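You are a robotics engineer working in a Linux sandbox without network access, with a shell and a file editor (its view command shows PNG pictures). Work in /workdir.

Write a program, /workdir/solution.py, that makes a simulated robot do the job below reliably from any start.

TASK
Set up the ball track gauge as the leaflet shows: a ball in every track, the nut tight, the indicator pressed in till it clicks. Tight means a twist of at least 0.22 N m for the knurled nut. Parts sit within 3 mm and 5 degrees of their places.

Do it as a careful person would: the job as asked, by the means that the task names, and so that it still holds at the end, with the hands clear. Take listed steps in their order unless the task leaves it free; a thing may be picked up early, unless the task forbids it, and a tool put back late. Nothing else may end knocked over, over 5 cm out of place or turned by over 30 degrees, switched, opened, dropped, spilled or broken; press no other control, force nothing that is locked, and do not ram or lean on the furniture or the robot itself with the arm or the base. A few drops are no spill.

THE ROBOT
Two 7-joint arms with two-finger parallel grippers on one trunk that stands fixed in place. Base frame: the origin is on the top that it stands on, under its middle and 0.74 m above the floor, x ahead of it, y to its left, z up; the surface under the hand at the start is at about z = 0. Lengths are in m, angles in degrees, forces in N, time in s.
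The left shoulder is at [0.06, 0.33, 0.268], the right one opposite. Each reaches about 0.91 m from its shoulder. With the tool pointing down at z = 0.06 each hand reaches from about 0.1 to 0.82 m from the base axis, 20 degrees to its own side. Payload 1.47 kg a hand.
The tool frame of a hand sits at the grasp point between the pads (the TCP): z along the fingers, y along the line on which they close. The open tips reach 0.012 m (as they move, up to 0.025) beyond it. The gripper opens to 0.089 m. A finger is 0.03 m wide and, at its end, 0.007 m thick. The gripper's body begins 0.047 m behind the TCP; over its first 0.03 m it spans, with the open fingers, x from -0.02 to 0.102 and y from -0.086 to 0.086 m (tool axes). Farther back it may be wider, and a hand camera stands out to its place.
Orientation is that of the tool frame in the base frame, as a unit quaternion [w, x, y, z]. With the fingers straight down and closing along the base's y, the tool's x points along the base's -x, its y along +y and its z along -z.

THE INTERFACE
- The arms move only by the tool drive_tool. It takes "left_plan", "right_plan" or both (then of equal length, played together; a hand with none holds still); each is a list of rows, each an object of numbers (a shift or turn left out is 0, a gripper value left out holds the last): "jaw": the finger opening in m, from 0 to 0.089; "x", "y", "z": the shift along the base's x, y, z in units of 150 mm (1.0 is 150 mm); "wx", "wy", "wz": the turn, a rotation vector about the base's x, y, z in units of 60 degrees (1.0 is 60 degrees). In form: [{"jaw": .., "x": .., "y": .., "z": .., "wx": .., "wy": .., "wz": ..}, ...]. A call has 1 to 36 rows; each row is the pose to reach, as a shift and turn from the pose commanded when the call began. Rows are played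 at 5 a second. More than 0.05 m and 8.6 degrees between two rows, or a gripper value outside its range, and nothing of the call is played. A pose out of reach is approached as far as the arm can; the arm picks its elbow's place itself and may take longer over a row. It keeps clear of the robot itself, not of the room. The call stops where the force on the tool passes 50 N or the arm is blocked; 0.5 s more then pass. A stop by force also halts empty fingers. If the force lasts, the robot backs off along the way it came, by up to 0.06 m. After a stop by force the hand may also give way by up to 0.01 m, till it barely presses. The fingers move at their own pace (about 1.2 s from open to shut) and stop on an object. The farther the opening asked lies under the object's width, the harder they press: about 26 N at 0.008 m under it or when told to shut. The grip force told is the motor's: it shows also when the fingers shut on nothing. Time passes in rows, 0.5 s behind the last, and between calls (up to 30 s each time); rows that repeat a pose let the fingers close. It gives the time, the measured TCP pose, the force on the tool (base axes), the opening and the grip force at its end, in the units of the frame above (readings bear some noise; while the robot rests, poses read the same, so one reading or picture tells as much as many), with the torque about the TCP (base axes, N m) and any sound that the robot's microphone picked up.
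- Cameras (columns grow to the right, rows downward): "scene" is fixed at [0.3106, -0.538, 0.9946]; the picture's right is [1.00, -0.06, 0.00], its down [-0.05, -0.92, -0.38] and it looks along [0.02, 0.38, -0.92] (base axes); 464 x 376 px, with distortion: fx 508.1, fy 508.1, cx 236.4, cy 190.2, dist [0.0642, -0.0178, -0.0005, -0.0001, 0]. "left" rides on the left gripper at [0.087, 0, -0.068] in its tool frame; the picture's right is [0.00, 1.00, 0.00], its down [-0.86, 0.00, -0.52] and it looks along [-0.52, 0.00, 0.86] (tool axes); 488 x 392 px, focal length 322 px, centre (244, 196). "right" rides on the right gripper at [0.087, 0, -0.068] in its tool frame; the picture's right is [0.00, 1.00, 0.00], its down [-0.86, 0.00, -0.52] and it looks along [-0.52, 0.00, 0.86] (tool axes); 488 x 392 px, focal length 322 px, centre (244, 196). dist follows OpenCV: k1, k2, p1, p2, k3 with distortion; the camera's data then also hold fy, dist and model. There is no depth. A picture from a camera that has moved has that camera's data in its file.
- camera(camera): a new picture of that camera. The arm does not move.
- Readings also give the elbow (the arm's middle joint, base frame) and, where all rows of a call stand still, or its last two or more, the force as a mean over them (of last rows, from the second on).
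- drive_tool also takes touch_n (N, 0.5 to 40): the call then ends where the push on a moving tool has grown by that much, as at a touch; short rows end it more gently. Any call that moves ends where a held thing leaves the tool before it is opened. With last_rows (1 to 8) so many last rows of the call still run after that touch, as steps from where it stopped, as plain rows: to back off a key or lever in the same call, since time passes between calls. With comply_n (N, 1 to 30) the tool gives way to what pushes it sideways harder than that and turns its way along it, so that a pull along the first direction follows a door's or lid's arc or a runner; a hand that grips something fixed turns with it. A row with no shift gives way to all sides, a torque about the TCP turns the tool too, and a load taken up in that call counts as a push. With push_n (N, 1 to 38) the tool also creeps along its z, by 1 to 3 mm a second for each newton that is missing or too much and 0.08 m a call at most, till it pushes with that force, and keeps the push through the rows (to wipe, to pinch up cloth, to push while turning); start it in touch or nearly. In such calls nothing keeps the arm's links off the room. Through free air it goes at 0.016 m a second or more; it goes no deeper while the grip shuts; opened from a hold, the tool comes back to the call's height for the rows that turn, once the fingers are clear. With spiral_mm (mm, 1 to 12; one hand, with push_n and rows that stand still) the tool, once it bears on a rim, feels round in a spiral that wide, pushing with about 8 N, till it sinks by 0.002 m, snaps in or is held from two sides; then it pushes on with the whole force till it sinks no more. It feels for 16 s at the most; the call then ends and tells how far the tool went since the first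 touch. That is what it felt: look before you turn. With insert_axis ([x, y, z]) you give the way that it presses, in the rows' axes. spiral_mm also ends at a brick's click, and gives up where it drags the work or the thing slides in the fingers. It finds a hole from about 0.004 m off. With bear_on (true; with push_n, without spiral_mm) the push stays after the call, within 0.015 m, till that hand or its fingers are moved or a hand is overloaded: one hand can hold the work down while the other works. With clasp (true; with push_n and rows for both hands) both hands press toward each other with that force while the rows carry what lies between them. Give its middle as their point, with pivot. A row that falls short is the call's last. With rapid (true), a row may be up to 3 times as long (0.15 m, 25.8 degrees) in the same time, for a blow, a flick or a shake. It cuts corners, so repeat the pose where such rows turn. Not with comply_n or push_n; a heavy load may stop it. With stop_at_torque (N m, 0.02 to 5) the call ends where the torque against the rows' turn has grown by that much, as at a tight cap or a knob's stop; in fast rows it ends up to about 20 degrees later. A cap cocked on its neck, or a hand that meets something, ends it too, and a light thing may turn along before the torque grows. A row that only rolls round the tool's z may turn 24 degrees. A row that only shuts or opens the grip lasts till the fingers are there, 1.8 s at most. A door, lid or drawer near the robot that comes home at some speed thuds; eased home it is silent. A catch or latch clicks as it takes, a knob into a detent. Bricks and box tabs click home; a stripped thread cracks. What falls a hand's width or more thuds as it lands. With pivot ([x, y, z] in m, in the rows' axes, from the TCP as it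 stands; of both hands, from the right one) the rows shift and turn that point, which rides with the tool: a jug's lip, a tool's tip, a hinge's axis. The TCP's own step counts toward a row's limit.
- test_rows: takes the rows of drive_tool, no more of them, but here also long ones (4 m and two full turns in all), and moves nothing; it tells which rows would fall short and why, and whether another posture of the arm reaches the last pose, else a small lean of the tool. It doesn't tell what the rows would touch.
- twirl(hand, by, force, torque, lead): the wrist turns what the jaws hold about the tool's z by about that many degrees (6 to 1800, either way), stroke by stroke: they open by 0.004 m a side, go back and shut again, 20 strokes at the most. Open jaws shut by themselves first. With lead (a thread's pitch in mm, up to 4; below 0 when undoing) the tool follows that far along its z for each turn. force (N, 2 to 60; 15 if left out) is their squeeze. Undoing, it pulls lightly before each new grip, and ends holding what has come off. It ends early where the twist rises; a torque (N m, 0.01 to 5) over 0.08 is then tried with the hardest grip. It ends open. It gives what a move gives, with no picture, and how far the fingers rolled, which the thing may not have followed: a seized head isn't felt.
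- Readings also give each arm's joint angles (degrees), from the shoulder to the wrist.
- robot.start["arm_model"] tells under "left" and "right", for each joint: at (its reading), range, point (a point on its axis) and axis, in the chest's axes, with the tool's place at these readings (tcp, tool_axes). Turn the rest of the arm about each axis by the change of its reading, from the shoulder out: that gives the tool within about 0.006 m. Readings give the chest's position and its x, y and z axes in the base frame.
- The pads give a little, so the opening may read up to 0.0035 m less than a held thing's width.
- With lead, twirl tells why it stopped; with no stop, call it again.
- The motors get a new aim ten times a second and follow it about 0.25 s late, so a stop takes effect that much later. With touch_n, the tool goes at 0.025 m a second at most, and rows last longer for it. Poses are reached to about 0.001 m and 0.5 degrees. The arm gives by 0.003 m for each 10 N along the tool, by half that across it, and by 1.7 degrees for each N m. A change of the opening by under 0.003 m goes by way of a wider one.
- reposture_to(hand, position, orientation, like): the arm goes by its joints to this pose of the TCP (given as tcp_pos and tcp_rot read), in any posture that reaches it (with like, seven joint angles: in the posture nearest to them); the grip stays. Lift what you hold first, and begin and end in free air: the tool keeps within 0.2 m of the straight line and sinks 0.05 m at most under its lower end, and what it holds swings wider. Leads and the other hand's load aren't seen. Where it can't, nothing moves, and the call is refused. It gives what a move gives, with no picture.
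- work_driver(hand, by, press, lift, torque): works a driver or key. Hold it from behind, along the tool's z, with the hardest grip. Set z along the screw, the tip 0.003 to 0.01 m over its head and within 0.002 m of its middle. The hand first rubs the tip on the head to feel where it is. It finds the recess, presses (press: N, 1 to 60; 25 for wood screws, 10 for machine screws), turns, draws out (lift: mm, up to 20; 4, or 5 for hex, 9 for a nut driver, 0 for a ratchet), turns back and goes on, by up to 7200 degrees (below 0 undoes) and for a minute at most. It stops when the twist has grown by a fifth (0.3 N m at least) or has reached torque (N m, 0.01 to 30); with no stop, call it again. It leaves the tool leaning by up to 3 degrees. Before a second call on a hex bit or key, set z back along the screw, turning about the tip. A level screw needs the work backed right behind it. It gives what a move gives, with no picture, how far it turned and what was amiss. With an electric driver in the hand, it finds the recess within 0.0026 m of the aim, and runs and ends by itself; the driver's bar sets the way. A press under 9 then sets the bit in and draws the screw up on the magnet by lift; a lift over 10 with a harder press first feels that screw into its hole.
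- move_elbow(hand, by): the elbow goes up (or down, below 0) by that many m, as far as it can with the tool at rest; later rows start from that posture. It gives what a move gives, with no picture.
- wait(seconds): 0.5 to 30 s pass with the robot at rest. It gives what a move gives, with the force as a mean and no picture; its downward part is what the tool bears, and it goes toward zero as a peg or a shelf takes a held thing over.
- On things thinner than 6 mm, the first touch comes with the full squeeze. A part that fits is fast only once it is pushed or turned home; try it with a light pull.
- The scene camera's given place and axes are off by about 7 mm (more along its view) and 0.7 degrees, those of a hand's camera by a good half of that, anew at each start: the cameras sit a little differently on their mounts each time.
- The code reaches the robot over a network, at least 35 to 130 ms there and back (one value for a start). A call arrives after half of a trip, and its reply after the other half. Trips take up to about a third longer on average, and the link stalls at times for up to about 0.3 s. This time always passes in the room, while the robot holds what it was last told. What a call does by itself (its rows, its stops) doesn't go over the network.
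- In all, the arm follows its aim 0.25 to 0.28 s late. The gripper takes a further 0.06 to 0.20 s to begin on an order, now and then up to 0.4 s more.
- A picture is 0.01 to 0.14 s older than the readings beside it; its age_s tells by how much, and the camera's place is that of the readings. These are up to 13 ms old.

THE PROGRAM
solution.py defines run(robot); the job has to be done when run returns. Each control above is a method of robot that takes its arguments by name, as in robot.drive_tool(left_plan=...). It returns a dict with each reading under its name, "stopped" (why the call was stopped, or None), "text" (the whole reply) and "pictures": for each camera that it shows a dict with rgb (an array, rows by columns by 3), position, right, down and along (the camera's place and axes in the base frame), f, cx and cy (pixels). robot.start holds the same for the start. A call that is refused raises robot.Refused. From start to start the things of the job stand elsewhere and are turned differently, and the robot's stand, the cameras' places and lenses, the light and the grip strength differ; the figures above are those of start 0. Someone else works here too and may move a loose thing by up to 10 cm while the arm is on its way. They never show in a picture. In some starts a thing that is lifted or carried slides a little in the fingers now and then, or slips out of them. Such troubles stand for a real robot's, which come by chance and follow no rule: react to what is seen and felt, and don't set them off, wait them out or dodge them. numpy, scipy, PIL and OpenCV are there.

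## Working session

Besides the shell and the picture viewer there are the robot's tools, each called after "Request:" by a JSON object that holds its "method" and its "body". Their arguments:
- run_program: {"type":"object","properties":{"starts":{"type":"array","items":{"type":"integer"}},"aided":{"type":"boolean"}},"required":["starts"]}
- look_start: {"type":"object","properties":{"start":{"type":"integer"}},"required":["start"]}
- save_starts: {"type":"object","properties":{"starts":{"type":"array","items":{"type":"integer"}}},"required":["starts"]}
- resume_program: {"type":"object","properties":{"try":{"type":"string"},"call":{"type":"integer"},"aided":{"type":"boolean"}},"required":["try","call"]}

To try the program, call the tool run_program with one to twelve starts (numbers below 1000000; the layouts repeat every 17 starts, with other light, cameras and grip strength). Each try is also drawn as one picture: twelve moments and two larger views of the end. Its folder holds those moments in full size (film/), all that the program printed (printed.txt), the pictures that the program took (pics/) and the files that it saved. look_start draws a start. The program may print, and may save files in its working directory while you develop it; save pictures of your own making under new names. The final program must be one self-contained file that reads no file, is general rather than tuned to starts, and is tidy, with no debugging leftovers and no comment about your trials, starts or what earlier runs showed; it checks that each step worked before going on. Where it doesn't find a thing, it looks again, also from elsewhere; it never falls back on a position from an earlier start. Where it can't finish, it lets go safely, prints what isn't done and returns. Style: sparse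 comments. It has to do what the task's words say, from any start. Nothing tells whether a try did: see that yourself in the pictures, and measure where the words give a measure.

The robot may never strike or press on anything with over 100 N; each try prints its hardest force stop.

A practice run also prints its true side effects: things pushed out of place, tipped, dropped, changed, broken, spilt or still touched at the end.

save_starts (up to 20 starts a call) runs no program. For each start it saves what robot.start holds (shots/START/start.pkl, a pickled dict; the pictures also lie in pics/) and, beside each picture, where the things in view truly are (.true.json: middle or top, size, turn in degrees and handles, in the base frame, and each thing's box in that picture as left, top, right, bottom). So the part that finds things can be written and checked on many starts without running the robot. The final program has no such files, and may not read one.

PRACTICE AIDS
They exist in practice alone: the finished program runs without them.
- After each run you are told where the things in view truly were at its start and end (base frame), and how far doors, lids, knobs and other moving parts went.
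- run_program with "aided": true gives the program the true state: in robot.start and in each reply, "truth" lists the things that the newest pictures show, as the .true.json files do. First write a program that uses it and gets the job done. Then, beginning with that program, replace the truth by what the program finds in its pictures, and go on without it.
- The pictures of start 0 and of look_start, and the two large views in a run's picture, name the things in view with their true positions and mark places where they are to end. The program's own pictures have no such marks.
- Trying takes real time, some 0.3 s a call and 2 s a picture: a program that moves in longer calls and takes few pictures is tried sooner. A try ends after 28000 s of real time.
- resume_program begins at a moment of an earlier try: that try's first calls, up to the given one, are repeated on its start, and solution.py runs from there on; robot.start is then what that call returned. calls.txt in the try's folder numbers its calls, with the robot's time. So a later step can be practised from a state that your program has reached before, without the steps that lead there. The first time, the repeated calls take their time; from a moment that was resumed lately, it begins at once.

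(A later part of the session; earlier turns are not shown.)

```bash
cd /workdir && cat dev/vision.py dev/things.py
```

```text
def loop(size, z, count=16, phase=0.0):
    """Points round a level circle (size is a radius) or rectangle (two half sizes)."""
    angles = (np.arange(count) + 0.5 + phase) * 2 * np.pi / count
    unit = np.c_[np.cos(angles), np.sin(angles)]
    if np.ndim(size):
        unit /= np.abs(unit).max(1, keepdims=True)
    return np.c_[unit * size, np.full(count, z)]


def finger_sections(opening, side):
    """Cross-sections of a finger in the tool frame, from the tip to the knuckle."""
    steps = ((0.0, 0.0075), (0.012, 0.012), (0.040, 0.020), (0.055, 0.045), (0.075, 0.060))
    return np.array([[[x, side * (opening / 2 + y), tip_reach(opening) - up]
                      for x in (-0.015, 0.0, 0.015) for y in (0.0, thick)] for up, thick in steps])


class Solid(NamedTuple):
    """An upright cylinder (size is its radius) or box (two half sizes)."""
    size: object
    low: float
    high: float
    at: tuple = (0.0, 0.0, 0.0)

    def gap(self, points):
        x, y, z = np.moveaxis(points - self.at, -1, 0)
        sides = [np.abs(x) - self.size[0], np.abs(y) - self.size[1]] if np.ndim(self.size) else [np.hypot(x, y) - self.size]
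        out = np.array(sides + [np.maximum(self.low - z, z - self.high)])
        return np.linalg.norm(np.maximum(out, 0), axis=0) + np.minimum(out.max(0), 0)

    def outline(self, eye):
        """Pairs of neighbouring points along its rims and upright edges."""
        count, eye = 8 * int(np.clip(np.max(self.size) / 0.002, 2, 12)), eye - self.at
        pairs = [np.stack([loop(self.size, z, count), loop(self.size, z, count, 0.01)], 1) for z in {self.low, self.high}]
        if np.ndim(self.size):
            corners = loop(self.size, 0.0, 4)
        else:
            half = np.degrees(np.arccos(self.size / max(norm(eye[:2]), self.size)))
            corners = [self.size * spoke(bearing(eye) + side * half) for side in (-1, 1)]
        pairs += [[[c + UP * z, c + UP * (z + 1e-4)]] for c in corners for z in np.arange(self.low + 0.001, self.high, 0.002)]
        return np.concatenate(pairs) + self.at


class Thing:
    """Solids with a pose. The colour named by cue sets the inner points off from the outer ones; level is its z at rest."""

    def __init__(self, name, solids, cue=None, inner=None, outer=None, yaws=(0,), tilt=0.0, level=0.0):
        self.name, self.solids, self.cue, self.inner, self.outer = name, [Solid(*s) for s in solids], cue, inner, outer
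        self.yaws, self.rest, self.level = yaws, turn([tilt, 0.0, 0.0]), level
        self.pos, self.R = None, self.rest
        self.top = max(solid.high for solid in self.solids)

    def world(self, points):
        return self.pos + points @ self.R.T

    def gap(self, points):
        """Signed distance of points from the thing."""
        local = (points - self.pos) @ self.R
        return np.min([solid.gap(local) for solid in self.solids], 0)

    def outline(self, eye):
        """The pairs of points on the edges that show from eye, in the thing's frame."""
        pairs = np.concatenate([solid.outline((eye - self.pos) @ self.R) for solid in self.solids])
        points = self.world(pairs[:, 0])
        ways = (eye - points) / np.linalg.norm(eye - points, axis=1, keepdims=True)
        rays = points[:, None] + ways[:, None] * np.geomspace(0.0005, 0.09, 22)[:, None]
        return pairs[self.gap(rays).min(1) > -1e-4]


class Sight:
    """What is learnt about the hand camera: its shift and turn on the mount, and the table's colour in it."""

    def __init__(self):
        self.offset, self.slack, self.tint = np.zeros(6), 20, np.zeros(3)

    def learn_tint(self, views):
        pixels = np.concatenate([view.rgb[::4, ::4][view.clear[::4, ::4] > 0] for view in views])
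        logs = np.log(pixels[(pixels.max(1) < 250) & (pixels.min(1) > 40)] + 8)
        self.tint = np.median(logs - logs.mean(1, keepdims=True), 0)


class View:
    """One picture of the hand camera, with the fingers masked out."""

    def __init__(self, picture, sight, opening):
        self.sight, self.f, self.centre = sight, picture["f"], np.array([picture["cx"], picture["cy"]]) - 0.5
        self.given_at = np.array(picture["position"], float)
        self.given_axes = Rotation.from_matrix(np.array([picture[k] for k in ("right", "down", "along")]).T).as_matrix()
        self.tool_R = self.given_axes @ CAMERA_AXES.T
        self.tool_p = self.given_at - self.tool_R @ CAMERA_AT
        self.rgb = cv2.GaussianBlur(np.asarray(picture["rgb"], np.float32), (0, 0), 0.7)
        self.clear, self.cues, self.slopes = np.ones(self.rgb.shape[:2], np.uint8), {}, None
        for side in (-1, 1):
            sections = self.tool_p + finger_sections(opening, side) @ self.tool_R.T
            for pair in zip(sections, sections[1:]):
                self.hide(np.concatenate(pair), sight.slack)

    @property
    def eye(self):
        return self.given_at + self.given_axes @ self.sight.offset[:3]

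    def depth(self, points):
        return (points - self.eye) @ self.given_axes[:, 2]

    def project(self, points, offset=None):
        offset = self.sight.offset if offset is None else offset
        local = ((points - self.given_at) @ self.given_axes - offset[:3]) @ turn(offset[3:])
        return local[..., :2] / np.maximum(local[..., 2:], 1e-3) * self.f + self.centre

    def hide(self, points, margin):
        points = points[self.depth(points) > 0.02]
        if len(points) > 2:
            hull = cv2.convexHull(self.project(points).round().astype(np.int32))
            cv2.fillPoly(self.clear, [hull], 0)
            cv2.polylines(self.clear, [hull], True, 0, 2 * margin)

    def pixels(self, uv):
        """Nearest rows and columns, and whether they show the scene."""
        limit = np.array(self.clear.shape[::-1]) - 1
        u, v = np.moveaxis(np.clip(uv + 0.5, 0, limit).astype(np.intp), -1, 0)
        return (v, u), (self.clear[v, u] > 0) & (u > 0) & (v > 0) & (u < limit[0]) & (v < limit[1])

    def colours(self, points):
        index, shown = self.pixels(self.project(points))
        return np.where(shown[..., None], np.log(self.rgb[index] + 20), np.nan)

    def sample(self, cue, points):
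        """A colour's strength where the points show, NaN where they don't."""
        if not self.cues:
            r, g, b = np.moveaxis(np.log(cv2.GaussianBlur(self.rgb, (0, 0), 0.8) + 8) - self.sight.tint, -1, 0)
            shades = {"gold": (g - b - 0.1) / 0.2, "red": (r - g + np.minimum(b - g, 0) - 0.06) / 0.2,
                      "blue": (b - r - 0.3) / 0.2, "grey": (b - r - 0.02) / 0.06}
            self.cues = {name: np.clip(shade, 0, 1) for name, shade in shades.items()}
            self.cues.update(light=(r + g + b) / 1.2, dark=-(r + g + b) / 1.2)
        index, shown = self.pixels(self.project(points))
        return np.where(shown, self.cues[cue][index], np.nan)

    def normals(self, pairs):
        along = self.project(pairs[:, 1]) - self.project(pairs[:, 0])
        return along[:, ::-1] * [1, -1] / (np.linalg.norm(along, axis=1, keepdims=True) + 1e-12)

    def edge_strength(self, pairs, shifts):
        """How strong an edge runs along each pair of points after each shift, NaN where it doesn't show."""
        if self.slopes is None:
            logs = np.log(cv2.GaussianBlur(self.rgb, (0, 0), 1.0) + 25)
            self.slopes = np.stack(np.gradient(logs, axis=(1, 0)), -1)
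        index, shown = self.pixels(self.project(pairs[:, 0] + shifts[:, None]))
        slopes, normal = self.slopes[index], self.normals(pairs)[:, None]
        across = np.linalg.norm((slopes * normal).sum(-1), axis=-1)
        along = np.linalg.norm((slopes * normal[..., ::-1] * [1, -1]).sum(-1), axis=-1)
        return np.where(shown, np.tanh(np.maximum(across - 1.5 * along, 0) / 0.07), np.nan)

    def edges(self, pairs, reach):
        """For each pair of points: the normal in the picture, the nearest strong edge along it, and its weight."""
        uv, normal = self.project(pairs[:, 0]), self.normals(pairs)
        steps = np.arange(-reach - 1.5, reach + 1.6, 0.5)
        line = uv[:, None] + normal[:, None] * steps[:, None]
        colour = np.stack([map_coordinates(self.rgb[..., k], line.T[::-1], order=1).T for k in range(3)], -1)
        slope = np.linalg.norm(colour[:, 4:] - colour[:, :-4], axis=-1)
        before, here, after = slope[:, :-2], slope[:, 1:-1], slope[:, 2:]
        merit = np.sqrt(here) * (here >= np.maximum(before, after)) * np.exp(-0.5 * (steps[3:-3] / reach) ** 2)
        best = (np.arange(len(uv)), merit.argmax(1))
        shift = steps[3:-3][best[1]] + 0.25 * (after - before)[best] / np.maximum((2 * here - before - after)[best], 1e-3)
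        weight = np.clip(here[best] / (colour.mean((1, 2)) + 30) / 0.15 - 0.4, 0, 1) * (merit[best] > 0)
        shown = self.pixels(line[:, [2, -3]])[1].all(1)
        return shown, normal, uv + normal * np.clip(shift, -reach, reach)[:, None], weight


def grid(centre, half, step):
    offsets = np.mgrid[-half:half + 1e-9:step, -half:half + 1e-9:step].reshape(2, -1).T
    return centre + np.c_[offsets, np.zeros(len(offsets))]


def search(thing, views, places, turns):
    """Puts the thing where its colour stands out best from its surroundings; gives that contrast, 1 at most."""
    best = -1.0
    for R in turns:
        total, count = 0.0, 0.3 * len(thing.inner)
        for view in views:
            inner, outer = (view.sample(thing.cue, places[:, None] + ring @ R.T) for ring in (thing.inner, thing.outer))
            contrast = np.clip(inner - outer, -1, 1)
            total, count = total + np.nansum(contrast, 1), count + np.isfinite(contrast).sum(1)
        score = total / count
        if score.max() > best:
            best, near = score.max(), np.linalg.norm(places - places[score.argmax()], axis=1) < 0.015
            thing.pos, thing.R = places[near & (score >= best - 0.03)].mean(0), R
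    return best


def align(thing, views, shifts):
    """Shifts the thing to where its outline meets the most edges; gives their mean strength."""
    strength = np.hstack([view.edge_strength(thing.world(thing.outline(view.eye)), shifts) for view in views])
    score = np.nansum(strength, 1) / (np.isfinite(strength).sum(1) + 0.1 * strength.shape[1] + 1)
    thing.pos = thing.pos + shifts[score.argmax()]
    return float(score.max())


def fit(thing, views, spread, axes=np.eye(3), camera_spread=(0.0,) * 6, reaches=(4, 2.5, 2)):
    """Lays the thing's outline on the edges in the views; gives the share of it that lies on edges.

    spread is how far it may shift along and turn about the given axes, camera_spread the same for the camera's mount.
    """
    sight, pos, R, middle = views[0].sight, thing.pos, thing.R, UP * thing.top / 2
    scale, offset = np.r_[spread, camera_spread], sight.offset
    free = np.eye(12)[scale > 0] * scale

    def state(x):
        change = x @ free
        turned = turn(axes @ change[3:6]) @ R
        return pos + axes @ change[:3] + (R - turned) @ middle, turned, offset + change[6:]

    def misses(x):
        p, turned, mount = state(x)
        return np.concatenate([((view.project(p + points @ turned.T, mount) - edge) * normal).sum(1)
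                               for view, points, normal, edge in found])

    x = np.zeros(len(free))
    for reach in reaches:
        found, weights = [], []
        for view in views:
            pairs = thing.outline(view.eye)
            shown, normal, edge, weight = view.edges(thing.world(pairs), reach)
            found.append((view, pairs[shown, 0], normal[shown], edge[shown]))
            weights.append(weight[shown])
        weights = np.concatenate(weights)
        if len(weights) < 10:
            return 0.0
        for _ in range(4):
            miss = misses(x)
            slopes = np.array([misses(x + 1e-3 * unit) - miss for unit in np.eye(len(x))]) / 1e-3
            pulls = slopes * weights / (1 + (miss / (0.3 * reach)) ** 2)
            x = x - np.linalg.solve(pulls @ slopes.T + np.eye(len(x)), pulls @ miss + x)
        thing.pos, thing.R, sight.offset = state(x)
    return float(np.mean(weights * (np.abs(misses(x)) < 1.2)))


TRACKS = (69, 111, 189, 231, 309, 351)
TRACK_RADIUS, RING_TOP, POST_TOP = 0.028, 0.044, 0.0875
PEDESTALS = [(x, y, 0.0) for x in (-0.042, 0.0, 0.042) for y in (-0.021, 0.021)]
BALL_RADIUS, BALL_LEVEL = 0.007, 0.0183


class Grip(NamedTuple):
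    """A way to hold a part: its width there, the height of the finger tips on it, and the end they come from (1 is the top)."""
    width: float
    tips: float
    end: int = 1
    play: float = 0.022

    @property
    def opening(self):
        return self.width + self.play


class Part(Thing):
    """A round thing to pick up; seat is the height of its foot once it is in place."""

    def __init__(self, name, grips, seat, *shape, **more):
        super().__init__(name, *shape, **more)
        self.grips, self.seat = [Grip(*grip) for grip in grips], seat
        self.astray, self.pedestal = False, None

    def tips_at(self, grip, way):
        """Leaning fingers stand back by their leading corner."""
        axis = self.R[:, 2]
        across = way - axis * (way @ axis)
        return self.pos + axis * (grip.tips + grip.end * 0.015 * norm(across)) + 0.010 * across

    def grasp_point(self, grip, R):
        """The TCP's place for a grasp with these tool axes, the finger tips kept off the table."""
        tips = self.tips_at(grip, R[:, 2])
        tips[2] = max(tips[2], 0.0015 + 0.015 * abs(R[2, 0]) + 0.5 * grip.opening * abs(R[2, 1]))
        return tips - R[:, 2] * tip_reach(grip.width)


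class Ball(Part):
    def __init__(self, pedestal):
        super().__init__("ball", [(2 * BALL_RADIUS, 0.002, 1, 0.016)], 0.033, [(BALL_RADIUS, 0.0, 2 * BALL_RADIUS)])
        self.pedestal = pedestal

    def tips_at(self, grip, way):
        return self.pos + UP * BALL_RADIUS + way * (BALL_RADIUS - grip.tips)

    def disc(self, eye, radius, count=32, phase=0.0):
        """A circle round the ball's middle, square to the line of sight, in the ball's frame."""
        way = (eye - self.pos) @ self.R - UP * BALL_RADIUS
        return UP * BALL_RADIUS + loop(radius, 0.0, count, phase) @ turn(swing(UP, way / norm(way))).T

    def outline(self, eye):
        return np.stack([self.disc(eye, BALL_RADIUS), self.disc(eye, BALL_RADIUS, phase=0.01)], 1)


class Bench:
    """The things on the table, sized as their edges show in pictures."""

    def __init__(self):
        self.gauge = Thing("gauge", [((0.0648, 0.0548), 0.0003, 0.0169), (0.0397, 0.0169, 0.0435), (0.0062, 0.0169, 0.086)],
                           "dark", loop((0.056, 0.047), 0.016, 24), loop((0.078, 0.068), 0.008, 24), yaws=range(0, 180, 12))
        self.leaflet = Thing("leaflet", [((0.21, 0.158), -0.002, 0.0)], "grey", loop((0.195, 0.143), 0.0, 40),
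                             loop((0.225, 0.173), 0.0, 40), yaws=range(0, 360, 5), tilt=57.0, level=0.1325)
        self.stand = Thing("ball stand", [((0.065, 0.0433), 0.0003, 0.0119)] + [(0.007, 0.0119, 0.0183, at) for at in PEDESTALS],
                           "blue", loop((0.059, 0.037), 0.008, 24), loop((0.076, 0.054), 0.005, 24), yaws=range(0, 180, 12))
        self.cone = Part("cone", [(0.022, 0.032), (0.056, 0.018, -1)], 0.018,
                         [(0.0281, 0.0003, 0.0133), (0.0208, 0.0133, 0.0266), (0.011, 0.0266, 0.0434), (0.0064, 0.0434, 0.0434)],
                         "gold", loop(0.018, 0.018), loop(0.044, 0.012))
        self.cover = Part("cover", [(0.034, 0.007), (0.062, 0.012, -1)], 0.0475,
                          [(0.0309, 0.0005, 0.0046), (0.0168, 0.0046, 0.0198), (0.0114, 0.0206, 0.0206)],
                          "red", loop(0.0145, 0.013), loop(0.029, 0.010))
        self.nut = Part("nut", [(0.0335, 0.004), (0.0335, 0.0115, -1)], 0.069,
                        [(0.0163, 0.0037, 0.0156), (0.0064, 0.0156, 0.0156)],
                        "dark", loop(0.012, 0.012), loop(0.026, 0.009))
        self.indicator = Part("indicator", [(0.0406, 0.016), (0.0406, 0.029, -1)], 0.0765,
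                              [(0.002, 0.0, 0.0171), (0.0202, 0.0171, 0.027), (0.0203, 0.027, 0.0311), (0.0181, 0.033, 0.033)],
                              "light", loop(0.013, 0.033), loop(0.024, 0.030), level=0.014)
        self.balls = [Ball(np.add(at, UP * BALL_LEVEL)) for at in PEDESTALS]
        self.block = Thing("indicator stand", [(0.040, 0.0, 0.016), (0.012, 0.016, 0.026)])
        self.ears = Thing("gauge's ears", [((0.089, 0.012), 0.0, 0.009)])
        self.mast = Thing("mast", [(0.050, 0.0, 0.10)])
        self.mast.pos = np.zeros(3)

    def things(self, but=()):
        return [thing for thing in (self.gauge, self.leaflet, self.stand, self.cone, self.cover, self.nut, self.indicator,
                                    self.block, self.ears, self.mast, *self.balls) if thing.pos is not None and thing not in but]

    def company(self, thing):
        """The thing and what shares its place."""
        return (thing, *self.balls) + {self.indicator: (self.block,), self.gauge: (self.ears,)}.get(thing, ())

    def assembly(self):
        """The gauge and what sits on its post."""
        return [thing for thing in self.things() if norm((thing.pos - self.gauge.pos)[:2]) < 0.01]

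    def follow(self, thing):
        """Brings what goes with a thing to its new pose."""
        if thing is self.gauge:
            self.ears.pos, self.ears.R = thing.pos, thing.R
        elif thing is self.indicator and thing.R[2, 2] > 0.98:
            self.block.pos = at_height(thing.pos, 0.0)
        elif thing is self.stand:
            for ball in self.balls:
                ball.pos = ball.pos if ball.pedestal is None else thing.world(ball.pedestal)

    def gap(self, points, but=()):
        return np.min([thing.gap(points) for thing in self.things(but)], 0, initial=1.0)

    def track(self, angle, radius=TRACK_RADIUS, z=0.033):
        return self.gauge.world(radius * spoke(angle) + z * UP)
```

```bash
cd /workdir && cat dev/task.py
```

```text
class Setback(Trouble):
    """A step went wrong in a way that another try may mend."""


def hand_points(opening):
    """Points on the fingers, the gripper's body, the camera and the wrist, in the tool frame."""
    sections = np.concatenate([finger_sections(opening, side)[:4, None] for side in (-1, 1)], 1)
    fingers = np.concatenate([a + (b - a) * t for a, b in zip(sections, sections[1:]) for t in (0, 0.33, 0.67)])
    body = [[x, y, z] for x in np.linspace(-0.02, 0.104, 9) for y in (-0.03, -0.01, 0.01, 0.03) for z in (-0.047, -0.09)]
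    return np.vstack([fingers.reshape(-1, 3), body, *(loop(0.055, z, 8) for z in (-0.12, -0.18, -0.24, -0.30))])


class Hand(Arm):
    """An arm with what it holds; it keeps clear of the things on the bench."""

    def __init__(self, robot, side, bench):
        super().__init__(robot, side)
        self.bench, self.held, self.hold, self.grip, self.taken_from = bench, None, None, None, None

    def moving_points(self, opening):
        if self.held is None:
            return hand_points(opening)
        shell = np.concatenate([loop(solid.size, z, 12) for solid in self.held.solids for z in (solid.low, solid.high)])
        return np.vstack([hand_points(opening), self.hold[0] + shell @ self.hold[1].T])

    def clearance(self, poses, opening, but=()):
        points = self.moving_points(opening)
        points = np.concatenate([p + points @ R.T for p, R in poses])
        return float(np.min(self.bench.gap(points, (self.held, self.bench.mast, *but))))

    def strain(self, p, R):
        """How awkward a pose is: the tool leaning, the wrist rolled far or close to the arm's foot."""
        roll = abs(self.polar(p, R)[3] - 180)
        wrist = (p - 0.25 * R[:, 2] - self.base) @ spoke(self.heading(p))
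        return norm(swing(-UP, R[:, 2])) / 20 + roll / 90 + 20 * (roll > 155) + 60 * max(0.0, 0.225 - wrist)

    def go(self, p, R, jaw=None):
        """Up, across and down, no higher than it takes to clear everything. False if the pose is out of reach."""
        opening = max(self.opening, jaw or 0.0)
        depth = -min((self.moving_points(opening) @ axes[2]).min() for axes in (self.R, R))
        for height in np.array([0.058, 0.08, 0.102, 0.125, 0.16, 0.22, 0.30]) + depth:
            up, over = (at_height(self.p, max(self.p[2], height)), self.R), (at_height(p, max(p[2], height)), R)
            if self.clearance([up] + self.path([over], 0.015, up), opening) > 0.011:
                break
        poses = self.path([up], 0.025) + [up] if up[0][2] > self.p[2] + 0.002 else []
        poses += self.path([over], 0.03 if self.held else 0.04, up)
        poses += [over] + self.path([(p, R)], 0.02, over) if over[0][2] > p[2] + 0.002 else []
        arrived = self.play(poses + [(p, R)] * 2, jaw)
        self.check_hold()
        if self.reply["stopped"]:
            raise Setback("the arm was stopped on its way")
        return arrived

    def park(self):
        heading, radius, height = (-45, 0.22, 0.64) if self.side == "left" else (-30, 0.26, 0.32)
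        place = self.base + radius * spoke(heading) + height * UP
        if norm(self.p - place) > 0.05:
            self.move(at_height(self.p, max(self.p[2], 0.22)), step=0.025, rest=0)
            self.move(place, upright(heading + 180), rest=0)

    def raise_elbow(self):
        if abs(self.read("joint angles")[2]) > 25:
            self.take(self.robot.move_elbow(hand=self.side, by=0.2))

    def close_on(self, part, grip):
        """True if the fingers find the part's width; they square it up between them."""
        if abs(self.set_jaw(0.0) - grip.width) > 0.003:
            self.set_jaw(grip.opening)
            return False
        R = self.rot.T @ part.R
        middle = (self.rot.T @ (part.world(UP * grip.tips) - self.pos)) * [1, 0, 1]
        R = turn(swing(R[:, 2], R[:, 2] * [1, 0, 1])) @ R
        self.held, self.grip, self.hold = part, grip, (middle - R[:, 2] * grip.tips, R)
        return True

    def check_hold(self):
        part = self.held
        if part is not None:
            part.pos, part.R = self.pos + self.rot @ self.hold[0], self.rot @ self.hold[1]
            if self.opening < self.grip.width - 0.005 or "left the tool" in self.reply["text"]:
                self.held, part.astray = None, True
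                raise Setback(f"the {part.name} slipped out of the fingers")

    def let_go(self, play=0.012):
        self.held = None
        self.set_jaw(self.grip.width + play)

    def put_back(self):
        part, (p, R) = self.held, self.taken_from
        self.go(p + UP * 0.025, R)
        self.move(p, step=0.005, touch_n=3)
        self.check_hold()
        self.let_go()
        part.astray = True

    def pose_for(self, foot, yaw):
        """The tool pose that has the held part upright with its foot at this point."""
        axis = self.hold[1][:, 2]
        R = upright(yaw, np.degrees(np.arctan2(-axis[0], -axis[2])))
        return foot - R @ self.hold[0], R

    def easiest(self, options, but):
        """Of (cost, opening, pose, choice), the choice whose pose the arm reaches best with room round the hand."""
        options = [(cost + self.strain(*pose), *rest, pose) for cost, pose, *rest in options]
        roomy = []
        for cost, openings, choice, pose in sorted(options, key=lambda option: option[0]):
            if cost > 20 or (len(roomy) > 30 and cost > min(option[0] for option in roomy)):
                break
            room = min(self.clearance([pose], opening, but) for opening in openings)
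            if room > 0.001:
                roomy.append((cost + 300 * max(0.0, 0.010 - room), choice, pose))
        for _, choice, (p, R) in sorted(roomy, key=lambda option: option[0])[:40]:
            if self.reaches([(at_height(p, 0.15), R), (p, R)]):
                return choice
        return None

    def choose_grasp(self, part, failed):
        """A grip and tool axes for it, unlike those that have failed."""
        options = []
        for grip in part.grips:
            axis = grip.end * part.R[:, 2]
            frame = turn(UP * bearing(axis + 1e-3 * spoke(self.heading(part.pos)))) @ turn([0, norm(swing(UP, axis + 1e-9)), 0])
            for lean in (0, 7, -7, 14, -14, 20, -20, 26, -26, 35, -35, 45, -45, 58, -58):
                for R in (frame @ upright(roll, lean) for roll in range(0, 360, 15)):
                    if R[2, 2] < -0.6 and abs(R[2, 1]) < 0.35 and (grip.end > 0 or lean < 21):
                        cost = abs(lean) / 20 + 2 * (grip.end < 0) + 3 * sum(norm(turn_of(R @ old.T)) < 25 for old in failed)
                        options.append((cost, (part.grasp_point(grip, R), R), (grip.width, grip.opening), (grip, R)))
        choice = self.easiest(options, (part,))
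        if choice is None:
            raise Trouble(f"the {part.name} lies where the hand can't get at it")
        return choice

    def choose_yaw(self, foot):
        """The way to face when setting the held part down on the gauge."""
        yaws = self.heading(foot) + np.arange(30, 331, 30)
        yaw = self.easiest([(0.0, self.pose_for(foot, yaw), (self.grip.opening,), yaw) for yaw in yaws], self.bench.assembly())
        if yaw is None:
            self.put_back()
            raise Setback("the part can't be brought to the post in this grasp")
        return yaw


SWEEP = ((-10, 0.275), (32, 0.32), (62, 0.42), (-50, 0.30), (95, 0.30), (10, 0.48), (60, 0.58))


class Eyes:
    """Finds and measures things with the hand's camera."""

    def __init__(self, hand):
        self.hand, self.bench, self.sight = hand, hand.bench, Sight()

    def look(self):
        view = View(self.hand.robot.camera(camera="right")["pictures"]["right"], self.sight, self.hand.opening)
        self.hide_leaflet([view])
        return view

    def hide_leaflet(self, views):
        leaflet = self.bench.leaflet
        for view in views if leaflet.pos is not None else ():
            view.hide(leaflet.world(loop(leaflet.solids[0].size, 0.0, 80)), 6)

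    def look_at(self, target, distance, roll=180.0, pitch=-31.1):
        self.hand.go(*self.hand.aim_camera(target, distance, roll, pitch), jaw=0.085)
        return self.look()

    def sweep_view(self, heading, radius):
        return self.look_at(self.hand.base + radius * spoke(heading), 0.48)

    def confirm(self, thing, views, enough=0.8):
        """Measures a thing that is about where it is thought to be; it keeps its pose if it isn't there."""
        old, oblong = (thing.pos, thing.R), len(thing.yaws) > 1
        strength = align(thing, views, grid(np.zeros(3), 0.014, 0.001))
        edges = fit(thing, views, (0.01, 0.01, 0, 0, 0, 5 * oblong), reaches=(5, 4, 2.5, 2) if oblong else (3, 2))
        note("confirm", thing, strength, edges)
        if strength + edges < enough:
            thing.pos, thing.R = old
            return False
        self.bench.follow(thing)
        return True

    def spot(self, thing, views, centre, half):
        """Looks for the thing within half of centre; it keeps its pose if it isn't there."""
        old, step = (thing.pos, thing.R), min(np.abs(thing.outer[:, 0]).max() / 7, 0.015)
        places = grid(at_height(centre, thing.level), half, step)
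        places = places[self.bench.gap(at_height(places, 0.004), self.bench.company(thing)) > 0.005]
        contrast = search(thing, views, places, [turn(UP * yaw) @ thing.rest for yaw in thing.yaws])
        note("spot", thing, contrast)
        if contrast > 0.4:
            if len(thing.yaws) > 1:
                search(thing, views, grid(thing.pos, 1.5 * step, step / 3), [turn(UP * yaw) @ thing.R for yaw in range(-6, 7, 2)])
                thing.R = turn(UP * 180.0 * (old[0] is not None and thing.R[:, 0] @ old[1][:, 0] < 0)) @ thing.R
            if self.confirm(thing, views, 1.35 - contrast):
                return True
        thing.pos, thing.R = old
        return False

    def survey(self):
        bench, middle = self.bench, self.hand.base + 0.3 * spoke(35)
        views, further = [self.sweep_view(*aim) for aim in SWEEP[:3]], list(SWEEP[3:])
        self.sight.learn_tint(views)
        for thing in (bench.leaflet, bench.gauge, bench.stand, bench.cone, bench.cover, bench.indicator, bench.nut):
            while not self.spot(thing, views, middle, 0.45):
                if not further:
                    raise Trouble(f"the {thing.name} is nowhere to be seen")
                views.append(self.sweep_view(*further.pop(0)))
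            if thing is bench.leaflet:
                self.hide_leaflet(views)
            elif thing is bench.gauge:
                self.measure_gauge(views)

    def measure_gauge(self, far_views):
        """Views from several sides give both the gauge's pose and the way the camera sits on its mount."""
        gauge = self.bench.gauge
        views = [self.look_at(gauge.world(UP * 0.03), *aim) for aim in ((0.26, 180, -12), (0.22, 105, 0), (0.22, 255, 0))]
        edges = fit(gauge, views + far_views, (0.01, 0.01, 0, 0, 0, 3), camera_spread=(0.004,) * 3 + (0.5,) * 3,
                    reaches=(16, 12, 8, 5, 3, 2, 2))
        note("gauge", gauge, edges, self.sight.offset * [1e3, 1e3, 1e3, 1, 1, 1])
        if edges < 0.4:
            raise Trouble("the gauge could not be measured")
        self.sight.slack = 4
        spots = np.array([[self.bench.track(angle + flip, 0.032, RING_TOP) for angle in TRACKS] for flip in (0, 180)])
        darkness = np.nanmean([view.sample("dark", spots) for view in views], (0, 2))
        gauge.R = turn(UP * 180.0 * darkness.argmax()) @ gauge.R
        self.bench.follow(gauge)

    def find(self, thing):
        """Looks round the thing's last place, then over the whole table."""
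        last = at_height(thing.pos, 0.0)
        if self.spot(thing, [self.look_at(last, 0.36, pitch=-10)], last, 0.16):
            return
        for aim in SWEEP:
            if self.spot(thing, [self.sweep_view(*aim)], self.hand.base + aim[1] * spoke(aim[0]), 0.36):
                return
        raise Trouble(f"the {thing.name} is nowhere to be seen")

    def find_ball(self, ball):
        last = at_height(ball.pos, 0.0)
        self.look_at(last, 0.30, pitch=-10)
        for aim in SWEEP[:3]:
            self.sweep_view(*aim)
        raise Trouble("a ball is nowhere to be seen")

    def see_hold(self):
        """The held part's pose in the tool frame, as its outline shows it."""
        part, hold, view = self.hand.held, self.hand.hold, self.look()
        part.pos, part.R = view.tool_p + view.tool_R @ hold[0], view.tool_R @ hold[1]
        edges = fit(part, [view], (0.004, 0.0003, 0.004, 0, 0 if isinstance(part, Ball) else 6, 0), view.tool_R,
                    reaches=(12, 8, 5, 3, 2, 2))
        seen = view.tool_R.T @ (part.pos - view.tool_p), view.tool_R.T @ part.R
        note("hold", part, edges, (seen[0] - hold[0]) * 1e3, turn_of(seen[1] @ hold[1].T))
        self.hand.check_hold()
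        return seen

    def see_tracks(self):
        """The colours where each track's ball would show, and on the gauge round them; the post hides no track."""
        gauge, ball = self.bench.gauge, Ball(None)
        roll = 120 + (bearing(gauge.R[:, 0]) + 30 - self.hand.heading(gauge.pos)) % 120
        view, discs = self.look_at(gauge.world(UP * RING_TOP), 0.20, roll, -12), []
        for angle in TRACKS:
            ball.pos = self.bench.track(angle)
            discs.append(ball.world(np.vstack([ball.disc(view.eye, 0.0017 * k, 6 * k) for k in (1, 2, 3)])))
        around = gauge.world(np.vstack([loop(0.038, RING_TOP, 48), loop(0.016, 0.046, 24), loop((0.058, 0.048), 0.017, 48)]))
        return view.colours(np.array(discs)), view.colours(around)

    def empty_tracks(self, bare):
        """The tracks that still look as they did on the bare ring."""
        tracks, around = (now - then for now, then in zip(self.see_tracks(), bare))
        change = np.nanmedian(np.linalg.norm(tracks - np.nanmedian(around, 0), axis=-1), 1)
        note("tracks", change)
        return [angle for angle, amount in zip(TRACKS, change) if not amount > 0.35]

    def on_post(self, part):
        """Whether the part shows at its place on the gauge."""
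        seat = self.bench.gauge.world(UP * part.seat)
        part.pos, part.R = seat, np.eye(3)
        edges = fit(part, [self.look_at(part.world(UP * part.top), 0.19, pitch=-5)], (0.0005, 0.0005, 0.003, 0, 0, 0))
        note("on post", part, edges, (part.pos - seat) * 1e3)
        part.pos, part.astray = seat, edges < 0.3
        return not part.astray


class Job:
    def __init__(self, robot):
        self.robot, self.bench = robot, Bench()
        self.right, self.left = Hand(robot, "right", self.bench), Hand(robot, "left", self.bench)
        self.eyes = Eyes(self.right)
        self.failed_grasps, self.first_seen = [], None

    def sight(self, part):
        """Measures the part, or the stand that it sits on, from where the hand is."""
        thing = self.bench.stand if part.pedestal is not None else part
        if not self.eyes.confirm(thing, [self.eyes.look()]):
            self.eyes.find(thing)
            raise Setback(f"the {part.name} is not where it was")

    def reach_for(self, part, grip, R):
        """Brings the open fingers round the part, looking on the way and when there."""
        hand, p = self.right, part.grasp_point(grip, R)
        rise = UP - R[:, 1] * R[2, 1]
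        hand.go(p + rise * max(0.092 - p[2], 0.035), R, grip.opening)
        self.sight(part)
        for _ in range(3):
            p = part.grasp_point(grip, R)
            if hand.clearance([(p, R)], grip.opening, (part,)) < 0:
                raise Setback(f"there is no room for this grasp of the {part.name}")
            if not hand.play(hand.path([(p + rise * (hand.p[2] - p[2]), R), (p, R)], 0.005) + [(p, R)], touch_n=4):
                self.failed_grasps.append(R)
                hand.move(hand.p + rise * 0.02, step=0.01)
                self.sight(part)
                raise Setback(f"the hand did not get down to the {part.name}")
            hand.settle()
            self.sight(part)
            miss = (part.grasp_point(grip, R) - hand.pos) @ R
            note("miss", miss * 1e3)
            if abs(miss[0]) < 0.002 and abs(miss[1]) < 0.0015:
                break

    def pick(self, part):
        hand = self.right
        if hand.held is part:
            return
        if part.astray:
            self.eyes.find_ball(part) if isinstance(part, Ball) else self.eyes.find(part)
            part.astray = False
        hand.raise_elbow()
        grip, R = hand.choose_grasp(part, self.failed_grasps)
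        note("grasp", part.name, grip.end, hand.polar(part.pos, R), hand.read("joint angles"))
        self.reach_for(part, grip, R)
        part.pedestal = None
        if not hand.close_on(part, grip):
            part.astray = True
            self.failed_grasps.append(R)
            raise Setback(f"the fingers did not close on the {part.name}")
        hand.taken_from, self.first_seen, self.failed_grasps = (hand.pos, R), self.eyes.see_hold(), []
        hand.move(hand.p + UP * 0.02, step=0.005, rest=0)
        hand.check_hold()

    def hand_over(self, part):
        """The right hand holds the part out by its foot, and the left one takes it by its top."""
        right, left = self.right, self.left
        axis = right.hold[1][:, 2]
        R = upright(-90, np.degrees(np.arctan2(axis[0], axis[2])) / 2 - 90)
        right.go(np.array([0.28, -0.02, 0.22]), R)
        right.settle(0.0006)
        self.allow_for_slide()
        grip, way = part.grips[0], -part.R[:, 2]
        R = np.array([-right.rot[:, 1] * np.sign(-right.rot[0, 1]), way, way]).T
        R[:, 1] = np.cross(way, R[:, 0])
        p = part.grasp_point(grip, R)
        taken = left.move(p - 0.05 * way, R, jaw=grip.opening) and left.move(p, step=0.005, touch_n=4) and left.settle(0.0006)
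        if not (taken and left.close_on(part, grip)):
            left.move(p - 0.05 * way, step=0.01)
            left.park()
            right.take(left.reply)
            right.put_back()
            raise Setback(f"the left hand could not take the {part.name}")
        left.taken_from = left.pose_for(at_height(right.taken_from[0], 0.0), left.heading(right.taken_from[0]) + 180)
        right.let_go(0.02)
        right.move(right.p - 0.05 * right.R[:, 2], step=0.01, rest=0)
        right.park()

    def fetch(self, part):
        """Gives the hand that holds the part by its top."""
        if self.left.held is None:
            self.left.park()
            self.pick(part)
            if self.right.grip.end > 0:
                return self.right
            self.hand_over(part)
        return self.left

    def allow_for_slide(self):
        seen, first = self.eyes.see_hold(), self.first_seen
        shift, twist = seen[0] - first[0], seen[1] @ first[1].T
        note("slide", shift * 1e3, turn_of(twist))

    def insert(self, hand, push, seat):
        """Feels the held part onto the post, and down until its foot is at the seat's height."""
        part, gauge = hand.held, self.bench.gauge
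        yaw = hand.choose_yaw(gauge.world(UP * seat))
        for spiral in (3, 5, 7):
            hand.go(*hand.pose_for(gauge.world(UP * (POST_TOP + 0.016)), yaw))
            if hand is self.right:
                self.allow_for_slide()
            hand.move(*hand.pose_for(gauge.world(UP * (POST_TOP + 0.006)), yaw), touch_n=4)
            hand.settle()
            hand.check_hold()
            hand.heard = ""
            for _ in range(2):
                hand.play([(hand.p, hand.R)] * 2, push_n=push, spiral_mm=spiral, insert_axis=[0, 0, -1])
                hand.check_hold()
                note("inserted", part, (part.pos - gauge.world(UP * seat)) * 1e3, hand.heard)
                if part.pos[2] < seat + 0.006 or "snap" in hand.heard:
                    return
                if part.pos[2] > POST_TOP - 0.006:
                    break
            hand.move(hand.p + UP * (POST_TOP + 0.016 - part.pos[2]), step=0.005, touch_n=10)
            hand.check_hold()
        hand.put_back()
        raise Setback(f"the {part.name} did not go down the post")

    def release(self, hand):
        hand.let_go()
        hand.move(hand.p + UP * 0.04, step=0.01, rest=0)
        self.left.park()

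    def check_seated(self, part):
        if not self.eyes.on_post(part):
            raise Setback(f"the {part.name} doesn't show on the post")

    def mount(self, part):
        hand = self.fetch(part)
        self.insert(hand, 10, part.seat)
        self.release(hand)
        self.check_seated(part)

    def load_track(self, ball, angle):
        hand, track = self.right, self.bench.track(angle)
        self.pick(ball)
        heading = hand.heading(track)
        R = upright(heading + 90 + (bearing(track - self.bench.gauge.pos) - heading - 90) % 180)
        middle = hand.hold[0] + hand.hold[1][:, 2] * BALL_RADIUS
        p = at_height(track - R @ middle, 0.0505 + tip_reach(hand.grip.width))
        hand.go(p + UP * 0.025, R)
        self.allow_for_slide()
        hand.move(p, step=0.005, touch_n=3)
        hand.settle()
        hand.check_hold()
        hand.let_go(0.006)
        hand.move(hand.p + UP * 0.03, step=0.01, rest=0)

    def fill_tracks(self):
        bare, empty, waiting = self.eyes.see_tracks(), list(TRACKS), list(self.bench.balls)

        def next_ball():
            ball = waiting[0]
            self.load_track(ball, empty[0])
            empty[:] = self.eyes.empty_tracks(bare)
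            if len(empty) >= len(waiting):
                ball.astray = True
                raise Setback("the ball did not land in its track")
            waiting.pop(0).pos = None

        while empty:
            self.attempt(next_ball)

    def screw_on(self, nut):
        hand, gauge = self.fetch(nut), self.bench.gauge
        self.insert(hand, 8, nut.seat + 0.004)
        self.release(hand)
        hand, grip = self.right, nut.grips[0]
        nut.pos, nut.R, R = gauge.world(UP * (nut.seat + 0.004)), np.eye(3), upright(hand.heading(gauge.pos) + 180)
        p = nut.grasp_point(grip, R) + UP * 0.002
        hand.go(p + UP * 0.025, R, grip.width + 0.010)
        hand.move(p, step=0.005, touch_n=4)
        hand.settle()
        for _ in range(5):
            hand.take(self.robot.twirl(hand="right", by=900, force=15, torque=0.3, lead=1.0))
            hand.sync()
            if hand.reply["stopped"]:
                break
        if "rose to the torque" not in str(hand.reply["stopped"]):
            raise Trouble("the nut did not come tight")
        hand.grip = grip
        self.release(hand)
        self.check_seated(nut)

    def press_in(self, indicator):
        hand = self.fetch(indicator)
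        self.insert(hand, 6, indicator.seat)
        for push in (12, 20):
            if "snap" not in hand.heard:
                hand.play([(hand.p, hand.R)] * 5, push_n=push, insert_axis=[0, 0, -1])
        if "snap" not in hand.heard:
            raise Trouble("the indicator did not click")
        self.release(hand)
        self.check_seated(indicator)

    def attempt(self, step, *arguments):
        for _ in range(6):
            try:
                return step(*arguments)
            except Setback as setback:
                print(f"{setback}; trying again")
        raise Trouble("it kept going wrong")

    def get_ready(self):
        self.left.park()
        self.eyes.survey()

    def withdraw(self):
        for hand in (self.left, self.right):
            try:
                if hand.held is not None:
                    hand.put_back()
            except Setback as setback:
                print(setback)
                hand.let_go()
            hand.park()

    def work(self):
        bench = self.bench
        steps = [("finding the parts", self.get_ready), ("the cone", self.attempt, self.mount, bench.cone),
                 ("the balls", self.fill_tracks), ("the cover", self.attempt, self.mount, bench.cover),
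                 ("the nut", self.attempt, self.screw_on, bench.nut), ("the indicator", self.attempt, self.press_in, bench.indicator)]
        try:
            while steps:
                steps[0][1](*steps[0][2:])
                steps.pop(0)
            print("The gauge is set up.")
        except (Trouble, self.robot.Refused) as trouble:
            print(f"Stopped because {trouble}. Not done: {', '.join(step[0] for step in steps)}.")
        self.withdraw()


def run(robot):
    Job(robot).work()
```

```bash
cd /workdir; cat dev/debug.py dev/off.py dev/show.py dev/x2.py dev/build.sh dev/truth.py; ls; ls runs 2>/dev/null | tail -30
```

```text
# ---- development only ----
import pickle, time, sys, traceback
np.set_printoptions(precision=2, suppress=True, linewidth=200)
LOG, VIEWS, STATE, JOINTS = [], [], {}, []
NAMES = {'cone': 'gauge cone', 'cover': 'ball cover', 'nut': 'knurled nut', 'indicator': 'round indicator', 'ball': 'steel ball'}


def _fmt(w):
    if isinstance(w, Thing):
        s = f"{w.name} {np.round(w.pos * 1e3, 1) if w.pos is not None else None}"
        T = STATE.get('truth') or []
        T = T['things'] if isinstance(T, dict) else T
        c = [np.array(t['centre']) for t in T if t['name'] == NAMES.get(w.name, w.name)]
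        if c and w.pos is not None:
            mid = w.world(UP * w.top / 2)
            s += f" err{np.round((mid - min(c, key=lambda c: norm(c - mid))) * 1e3, 1)}"
        return s
    return f"{w:.2f}" if isinstance(w, float) else str(w)


def _log(*what):
    LOG.append(f"{STATE.get('clock', 0):6.1f} c{STATE.get('calls', 0)} v{len(VIEWS) - 1} " + " ".join(_fmt(w) for w in what))


class _Robot:
    def __init__(self, robot):
        self._r, self.start, self.Refused = robot, robot.start, robot.Refused

    def __getattr__(self, name):
        def call(**kw):
            reply = getattr(self._r, name)(**kw)
            STATE['calls'] = STATE.get('calls', 0) + 1
            side = 'left' if 'left_plan' in kw or kw.get('hand') == 'left' else 'right'
            STATE['clock'] = reply.get('clock', STATE.get('clock', 0))
            if name == 'camera':
                STATE['truth'] = reply.get('truth')
                job = STATE['job']
                pic = dict(reply['pictures'][kw['camera']])
                pic['rgb'] = cv2.imencode('.png', np.asarray(pic['rgb'])[..., ::-1])[1]
                stack = [f.name for f in traceback.extract_stack()]
                VIEWS.append(dict(pic=pic, opening=job.right.opening, truth=reply.get('truth'), offset=job.eyes.sight.offset, tint=job.eyes.sight.tint,
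                                  tag='/'.join(stack[stack.index('_run') + 1 if '_run' in stack else -6:-1]), held=job.right.held and job.right.held.name, hold=job.right.hold,
                                  things=[(t.name, t.pos, t.R) for t in job.bench.things()], call=STATE['calls']))
            else:
                std = ('clock', 'left_', 'right_', 'chest', 'left joints', 'right joints', 'head pan')
                extra = [l for l in reply['text'].split('\n') if l and not l.startswith(std)]
                if 'right_joint angles' in reply:
                    STATE['q'] = reply['right_joint angles']
                    JOINTS.append((STATE['calls'], name, reply['right_tcp_pos'], reply['right_joint angles'], reply['left_joint angles']))
                if extra and (name != 'test_rows' or 'short' in reply['text']):
                    _log('  ', name, ','.join(f'{k}={v}' for k, v in kw.items() if 'plan' not in k and k not in ('insert_axis', 'hand')), ' | '.join(extra).replace('the commanded pose is now the measured one','').replace(' (1 is at the shoulder)','').replace('the right tool went since the first touch','went').replace('right hand','')[:110 if name == 'test_rows' else 200],
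                         *([side, np.array(reply[side + '_tcp_pos']) * 1e3, 'F', reply[side + '_wrist_force'], 'w', str(reply[side + '_gripper_width'])] if 'right_tcp_pos' in reply else []))
            return reply
        return call


_init, _run, _print = Job.__init__, run, print


def _new(self, robot):
    STATE['job'] = self
    _init(self, robot)


def print(*a):
    _log('PRINT', *a)
    _print(*a)


Job.__init__, note = _new, _log


def run(robot):
    try:
        _run(_Robot(robot))
    except Exception:
        print(traceback.format_exc(limit=-3)[-700:])
    _print('cpu %.0f' % time.process_time(), 'clock', STATE.get('clock'), 'calls', STATE.get('calls'), 'views', len(VIEWS))
    open('log.txt', 'w').write('\n'.join(LOG) + '\n')
    pickle.dump(VIEWS, open('views.pkl', 'wb'))
    pickle.dump(JOINTS, open('joints.pkl', 'wb'))
import sys, glob, json, time; sys.path.insert(0,'/workdir/dev')
for _f in ('core','vision','things'): exec(open(f'/workdir/dev/{_f}.py').read())
from truth import truth
np.set_printoptions(precision=2,suppress=True,linewidth=200)
def load(f,sight,opening=0.0888):
    d=json.load(open(f[:-4]+'.json')); d['rgb']=cv2.imread(f)[...,::-1]
    v=View(d,sight,opening); v.raw=np.ascontiguousarray(d['rgb'][...,::-1]); v.name=f; return v
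def draw(v,things,k=2,gamma=.7,mask=False):
    im=(255*(v.raw/255.)**gamma).astype(np.uint8)
    if mask: im[v.clear==0]//=2
    im=cv2.resize(im,None,fx=k,fy=k,interpolation=cv2.INTER_CUBIC)
    for t in things:
        if t.pos is None: continue
        for q in (v.project(t.world(t.outline(v.eye)[:,0]))+.5)*k-.5:
            if abs(q).max()<5000: cv2.circle(im,(int(q[0]*16),int(q[1]*16)),16,(0,255,0),-1,cv2.LINE_AA,4)
    return im
def zoom(v,t,half,size=400,gamma=.7,things=None,c=None):
    c=t.world(UP*t.top/2) if c is None else c
    uv=v.project(c); k=size/(2*half*v.f/v.depth(c))
    M=np.array([[-k,0,size/2+k*uv[0]],[0,-k,size/2+k*uv[1]]])
    im=cv2.warpAffine((255*(v.raw/255.)**gamma).astype(np.uint8),M,(size,size),flags=cv2.INTER_CUBIC)
    for t in ([t] if things is None else things):
        for q in v.project(t.world(t.outline(v.eye)[:,0]))@M[:,:2].T+M[:,2]: cv2.circle(im,(int(q[0]*16),int(q[1]*16)),16,(0,255,0),-1,cv2.LINE_AA,4)
    return im
def tile(ims,cols,out='/workdir/view/a.png'):
    ims=list(ims)
    while len(ims)%cols: ims.append(np.zeros_like(ims[0]))
    cv2.imwrite(out,np.vstack([np.hstack(ims[i:i+cols]) for i in range(0,len(ims),cols)]))

import pickle
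def rec(run):
    return pickle.load(open(f'/workdir/runs/{run}/views.pkl','rb'))
def view_of(r,offset=None,slack=4):
    S=Sight(); S.offset=np.array(r['offset'] if offset is None else offset); S.tint=r['tint']; S.slack=slack
    d=dict(r['pic']); raw=cv2.imdecode(d['rgb'],1); d['rgb']=raw[...,::-1]
    v=View(d,S,r['opening']); v.raw=raw; v.rec=r; return v
def true_of(r,name):
    T=r['truth'] or []; T=T['things'] if isinstance(T,dict) else T
    name={'cone': 'gauge cone', 'cover': 'ball cover', 'nut': 'knurled nut', 'indicator': 'round indicator', 'ball': 'steel ball'}.get(name,name)
    return [t for t in T if t['name']==name]
def label(im,text):
    im=np.ascontiguousarray(im); cv2.putText(im,text,(3,14),0,0.45,(0,255,255),1); return im
exec(open('/workdir/dev/off.py').read())
ims=[]
for a in sys.argv[2:]:
    run,idx=a.split(':'); R=rec(run+'/' if False else run)
    for i in map(int,idx.split(',')):
        im=(255*(view_of(R[i]).raw/255.)**.8).astype(np.uint8)
        ims.append(label(im,f"{run} {i} {'/'.join(R[i]['tag'].split('/')[-4:-1])}"))
tile(ims,int(sys.argv[1]))


def true_centre(name):
    T = STATE.get('truth') or []
    T = T['things'] if isinstance(T, dict) else T
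    c = [np.array(t['centre']) for t in T if t['name'] == NAMES[name] and (name != 'ball' or abs(t['centre'][2] - .0253) > .002)]
    return c[0] if c else None


def _run(robot):
    job = Job(robot); hand, eyes, bench = job.right, job.eyes, job.bench
    job.get_ready()
    rng = np.random.default_rng(int(abs(robot.start['right_tcp_pos'][0]) * 1e4) + int(time.time()))
    for part in (bench.cover, bench.nut, bench.indicator, bench.balls[0], bench.cone):
        try:
            job.attempt(job.pick, part)
            a, g = part.pos.copy(), bench.gauge.pos
            spot = a + (g - a) * rng.uniform(0.1, 0.9) + np.r_[rng.normal(0, .01, 2), 0]
            tilt = rng.choice([0, 0, 40, 75]) * (part.name != 'ball')
            R = upright(hand.heading(spot) + rng.choice([80, 280]) if tilt else hand.heading(spot) + 180, -tilt)
            hand.go(at_height(spot, 0.135), R)
            hand.held = None
            way = (g - spot) / norm(g - spot) * [1, 1, 0]
            hand.play([(hand.p + way * 0.008 * k, R) for k in (1, 2, 3)], jaw=0.075)
            hand.move(hand.p + UP * 0.03)
            last, part.pos = at_height(spot, 0.0), None
            eyes.look_at(last, 0.40, pitch=-15)
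            c = true_centre(part.name)
            if c is None:
                for aim in SWEEP[:4]:
                    eyes.sweep_view(*aim)
                    c = true_centre(part.name) if c is None else c
            print(part.name, 'tilt', tilt, 'from', spot[:2].round(3), 'lies', c, 'gauge', (c - g).round(3) if c is not None else None, 'v', len(VIEWS))
            if c is not None and c[2] > -0.01 and norm(c - hand.base) < 0.6:
                c = c + np.r_[rng.normal(0, .004, 2), 0]
                count = 0
                for roll in (180, 110, 250, 145, 215, 70, 290):
                    p, R = hand.aim_camera(c, 0.24, roll, 0)
                    if count < 3 and hand.clearance([(p, R)], 0.075) > 0.01 and hand.strain(p, R) < 3:
                        eyes.look_at(c, 0.24, roll, 0); count += 1
                VIEWS[-1]['sample'] = (part.name, count)
                part.pos, part.R = c - UP * part.top / 2, np.eye(3)
        except Trouble as t:
            print(part.name, t)
#!/bin/bash
cd /workdir; cat dev/core.py dev/vision.py dev/things.py dev/task.py > /tmp/all.py
if [ $# -eq 0 ]; then grep -v '^ *note(' /tmp/all.py > solution.py; else cat /tmp/all.py "$@" > solution.py; fi
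python3 -c "import ast;ast.parse(open('/workdir/solution.py').read())"; python3 -m pyflakes solution.py 2>/dev/null; wc -l solution.py
import json,glob,numpy as np
def truth(s):
    T={'balls':[]}
    for f in sorted(glob.glob(f'/workdir/shots/{s%17}/pics/*.true.json')):
        for t in json.load(open(f))['things']:
            if t['name']=='steel ball':
                if all(np.linalg.norm(np.subtract(t['centre'],b))>0.005 for b in T['balls']): T['balls'].append(t['centre'])
            else: T[{'gauge cone':'cone','ball cover':'cover','knurled nut':'nut','round indicator':'indicator','leaflet':'leaflet','ball stand':'stand','indicator stand':'istand'}[t['name']]]=(np.array(t['centre']),t['yaw'])
    return T
dev
pics
runs
shots
solution.py
start0
view
014_start13
014_start4
015_start1
015_start13
016_start0
016_start2
016_start3
016_start5
016_start6
016_start7
016_start8
016_start9
017_start3
018_start5
018_start9
019_start5
019_start9
020_start17
020_start20
020_start22
021_start17
021_start23
021_start24
021_start25
021_start27
021_start28
021_start29
021_start31
021_start32
021_start33
```

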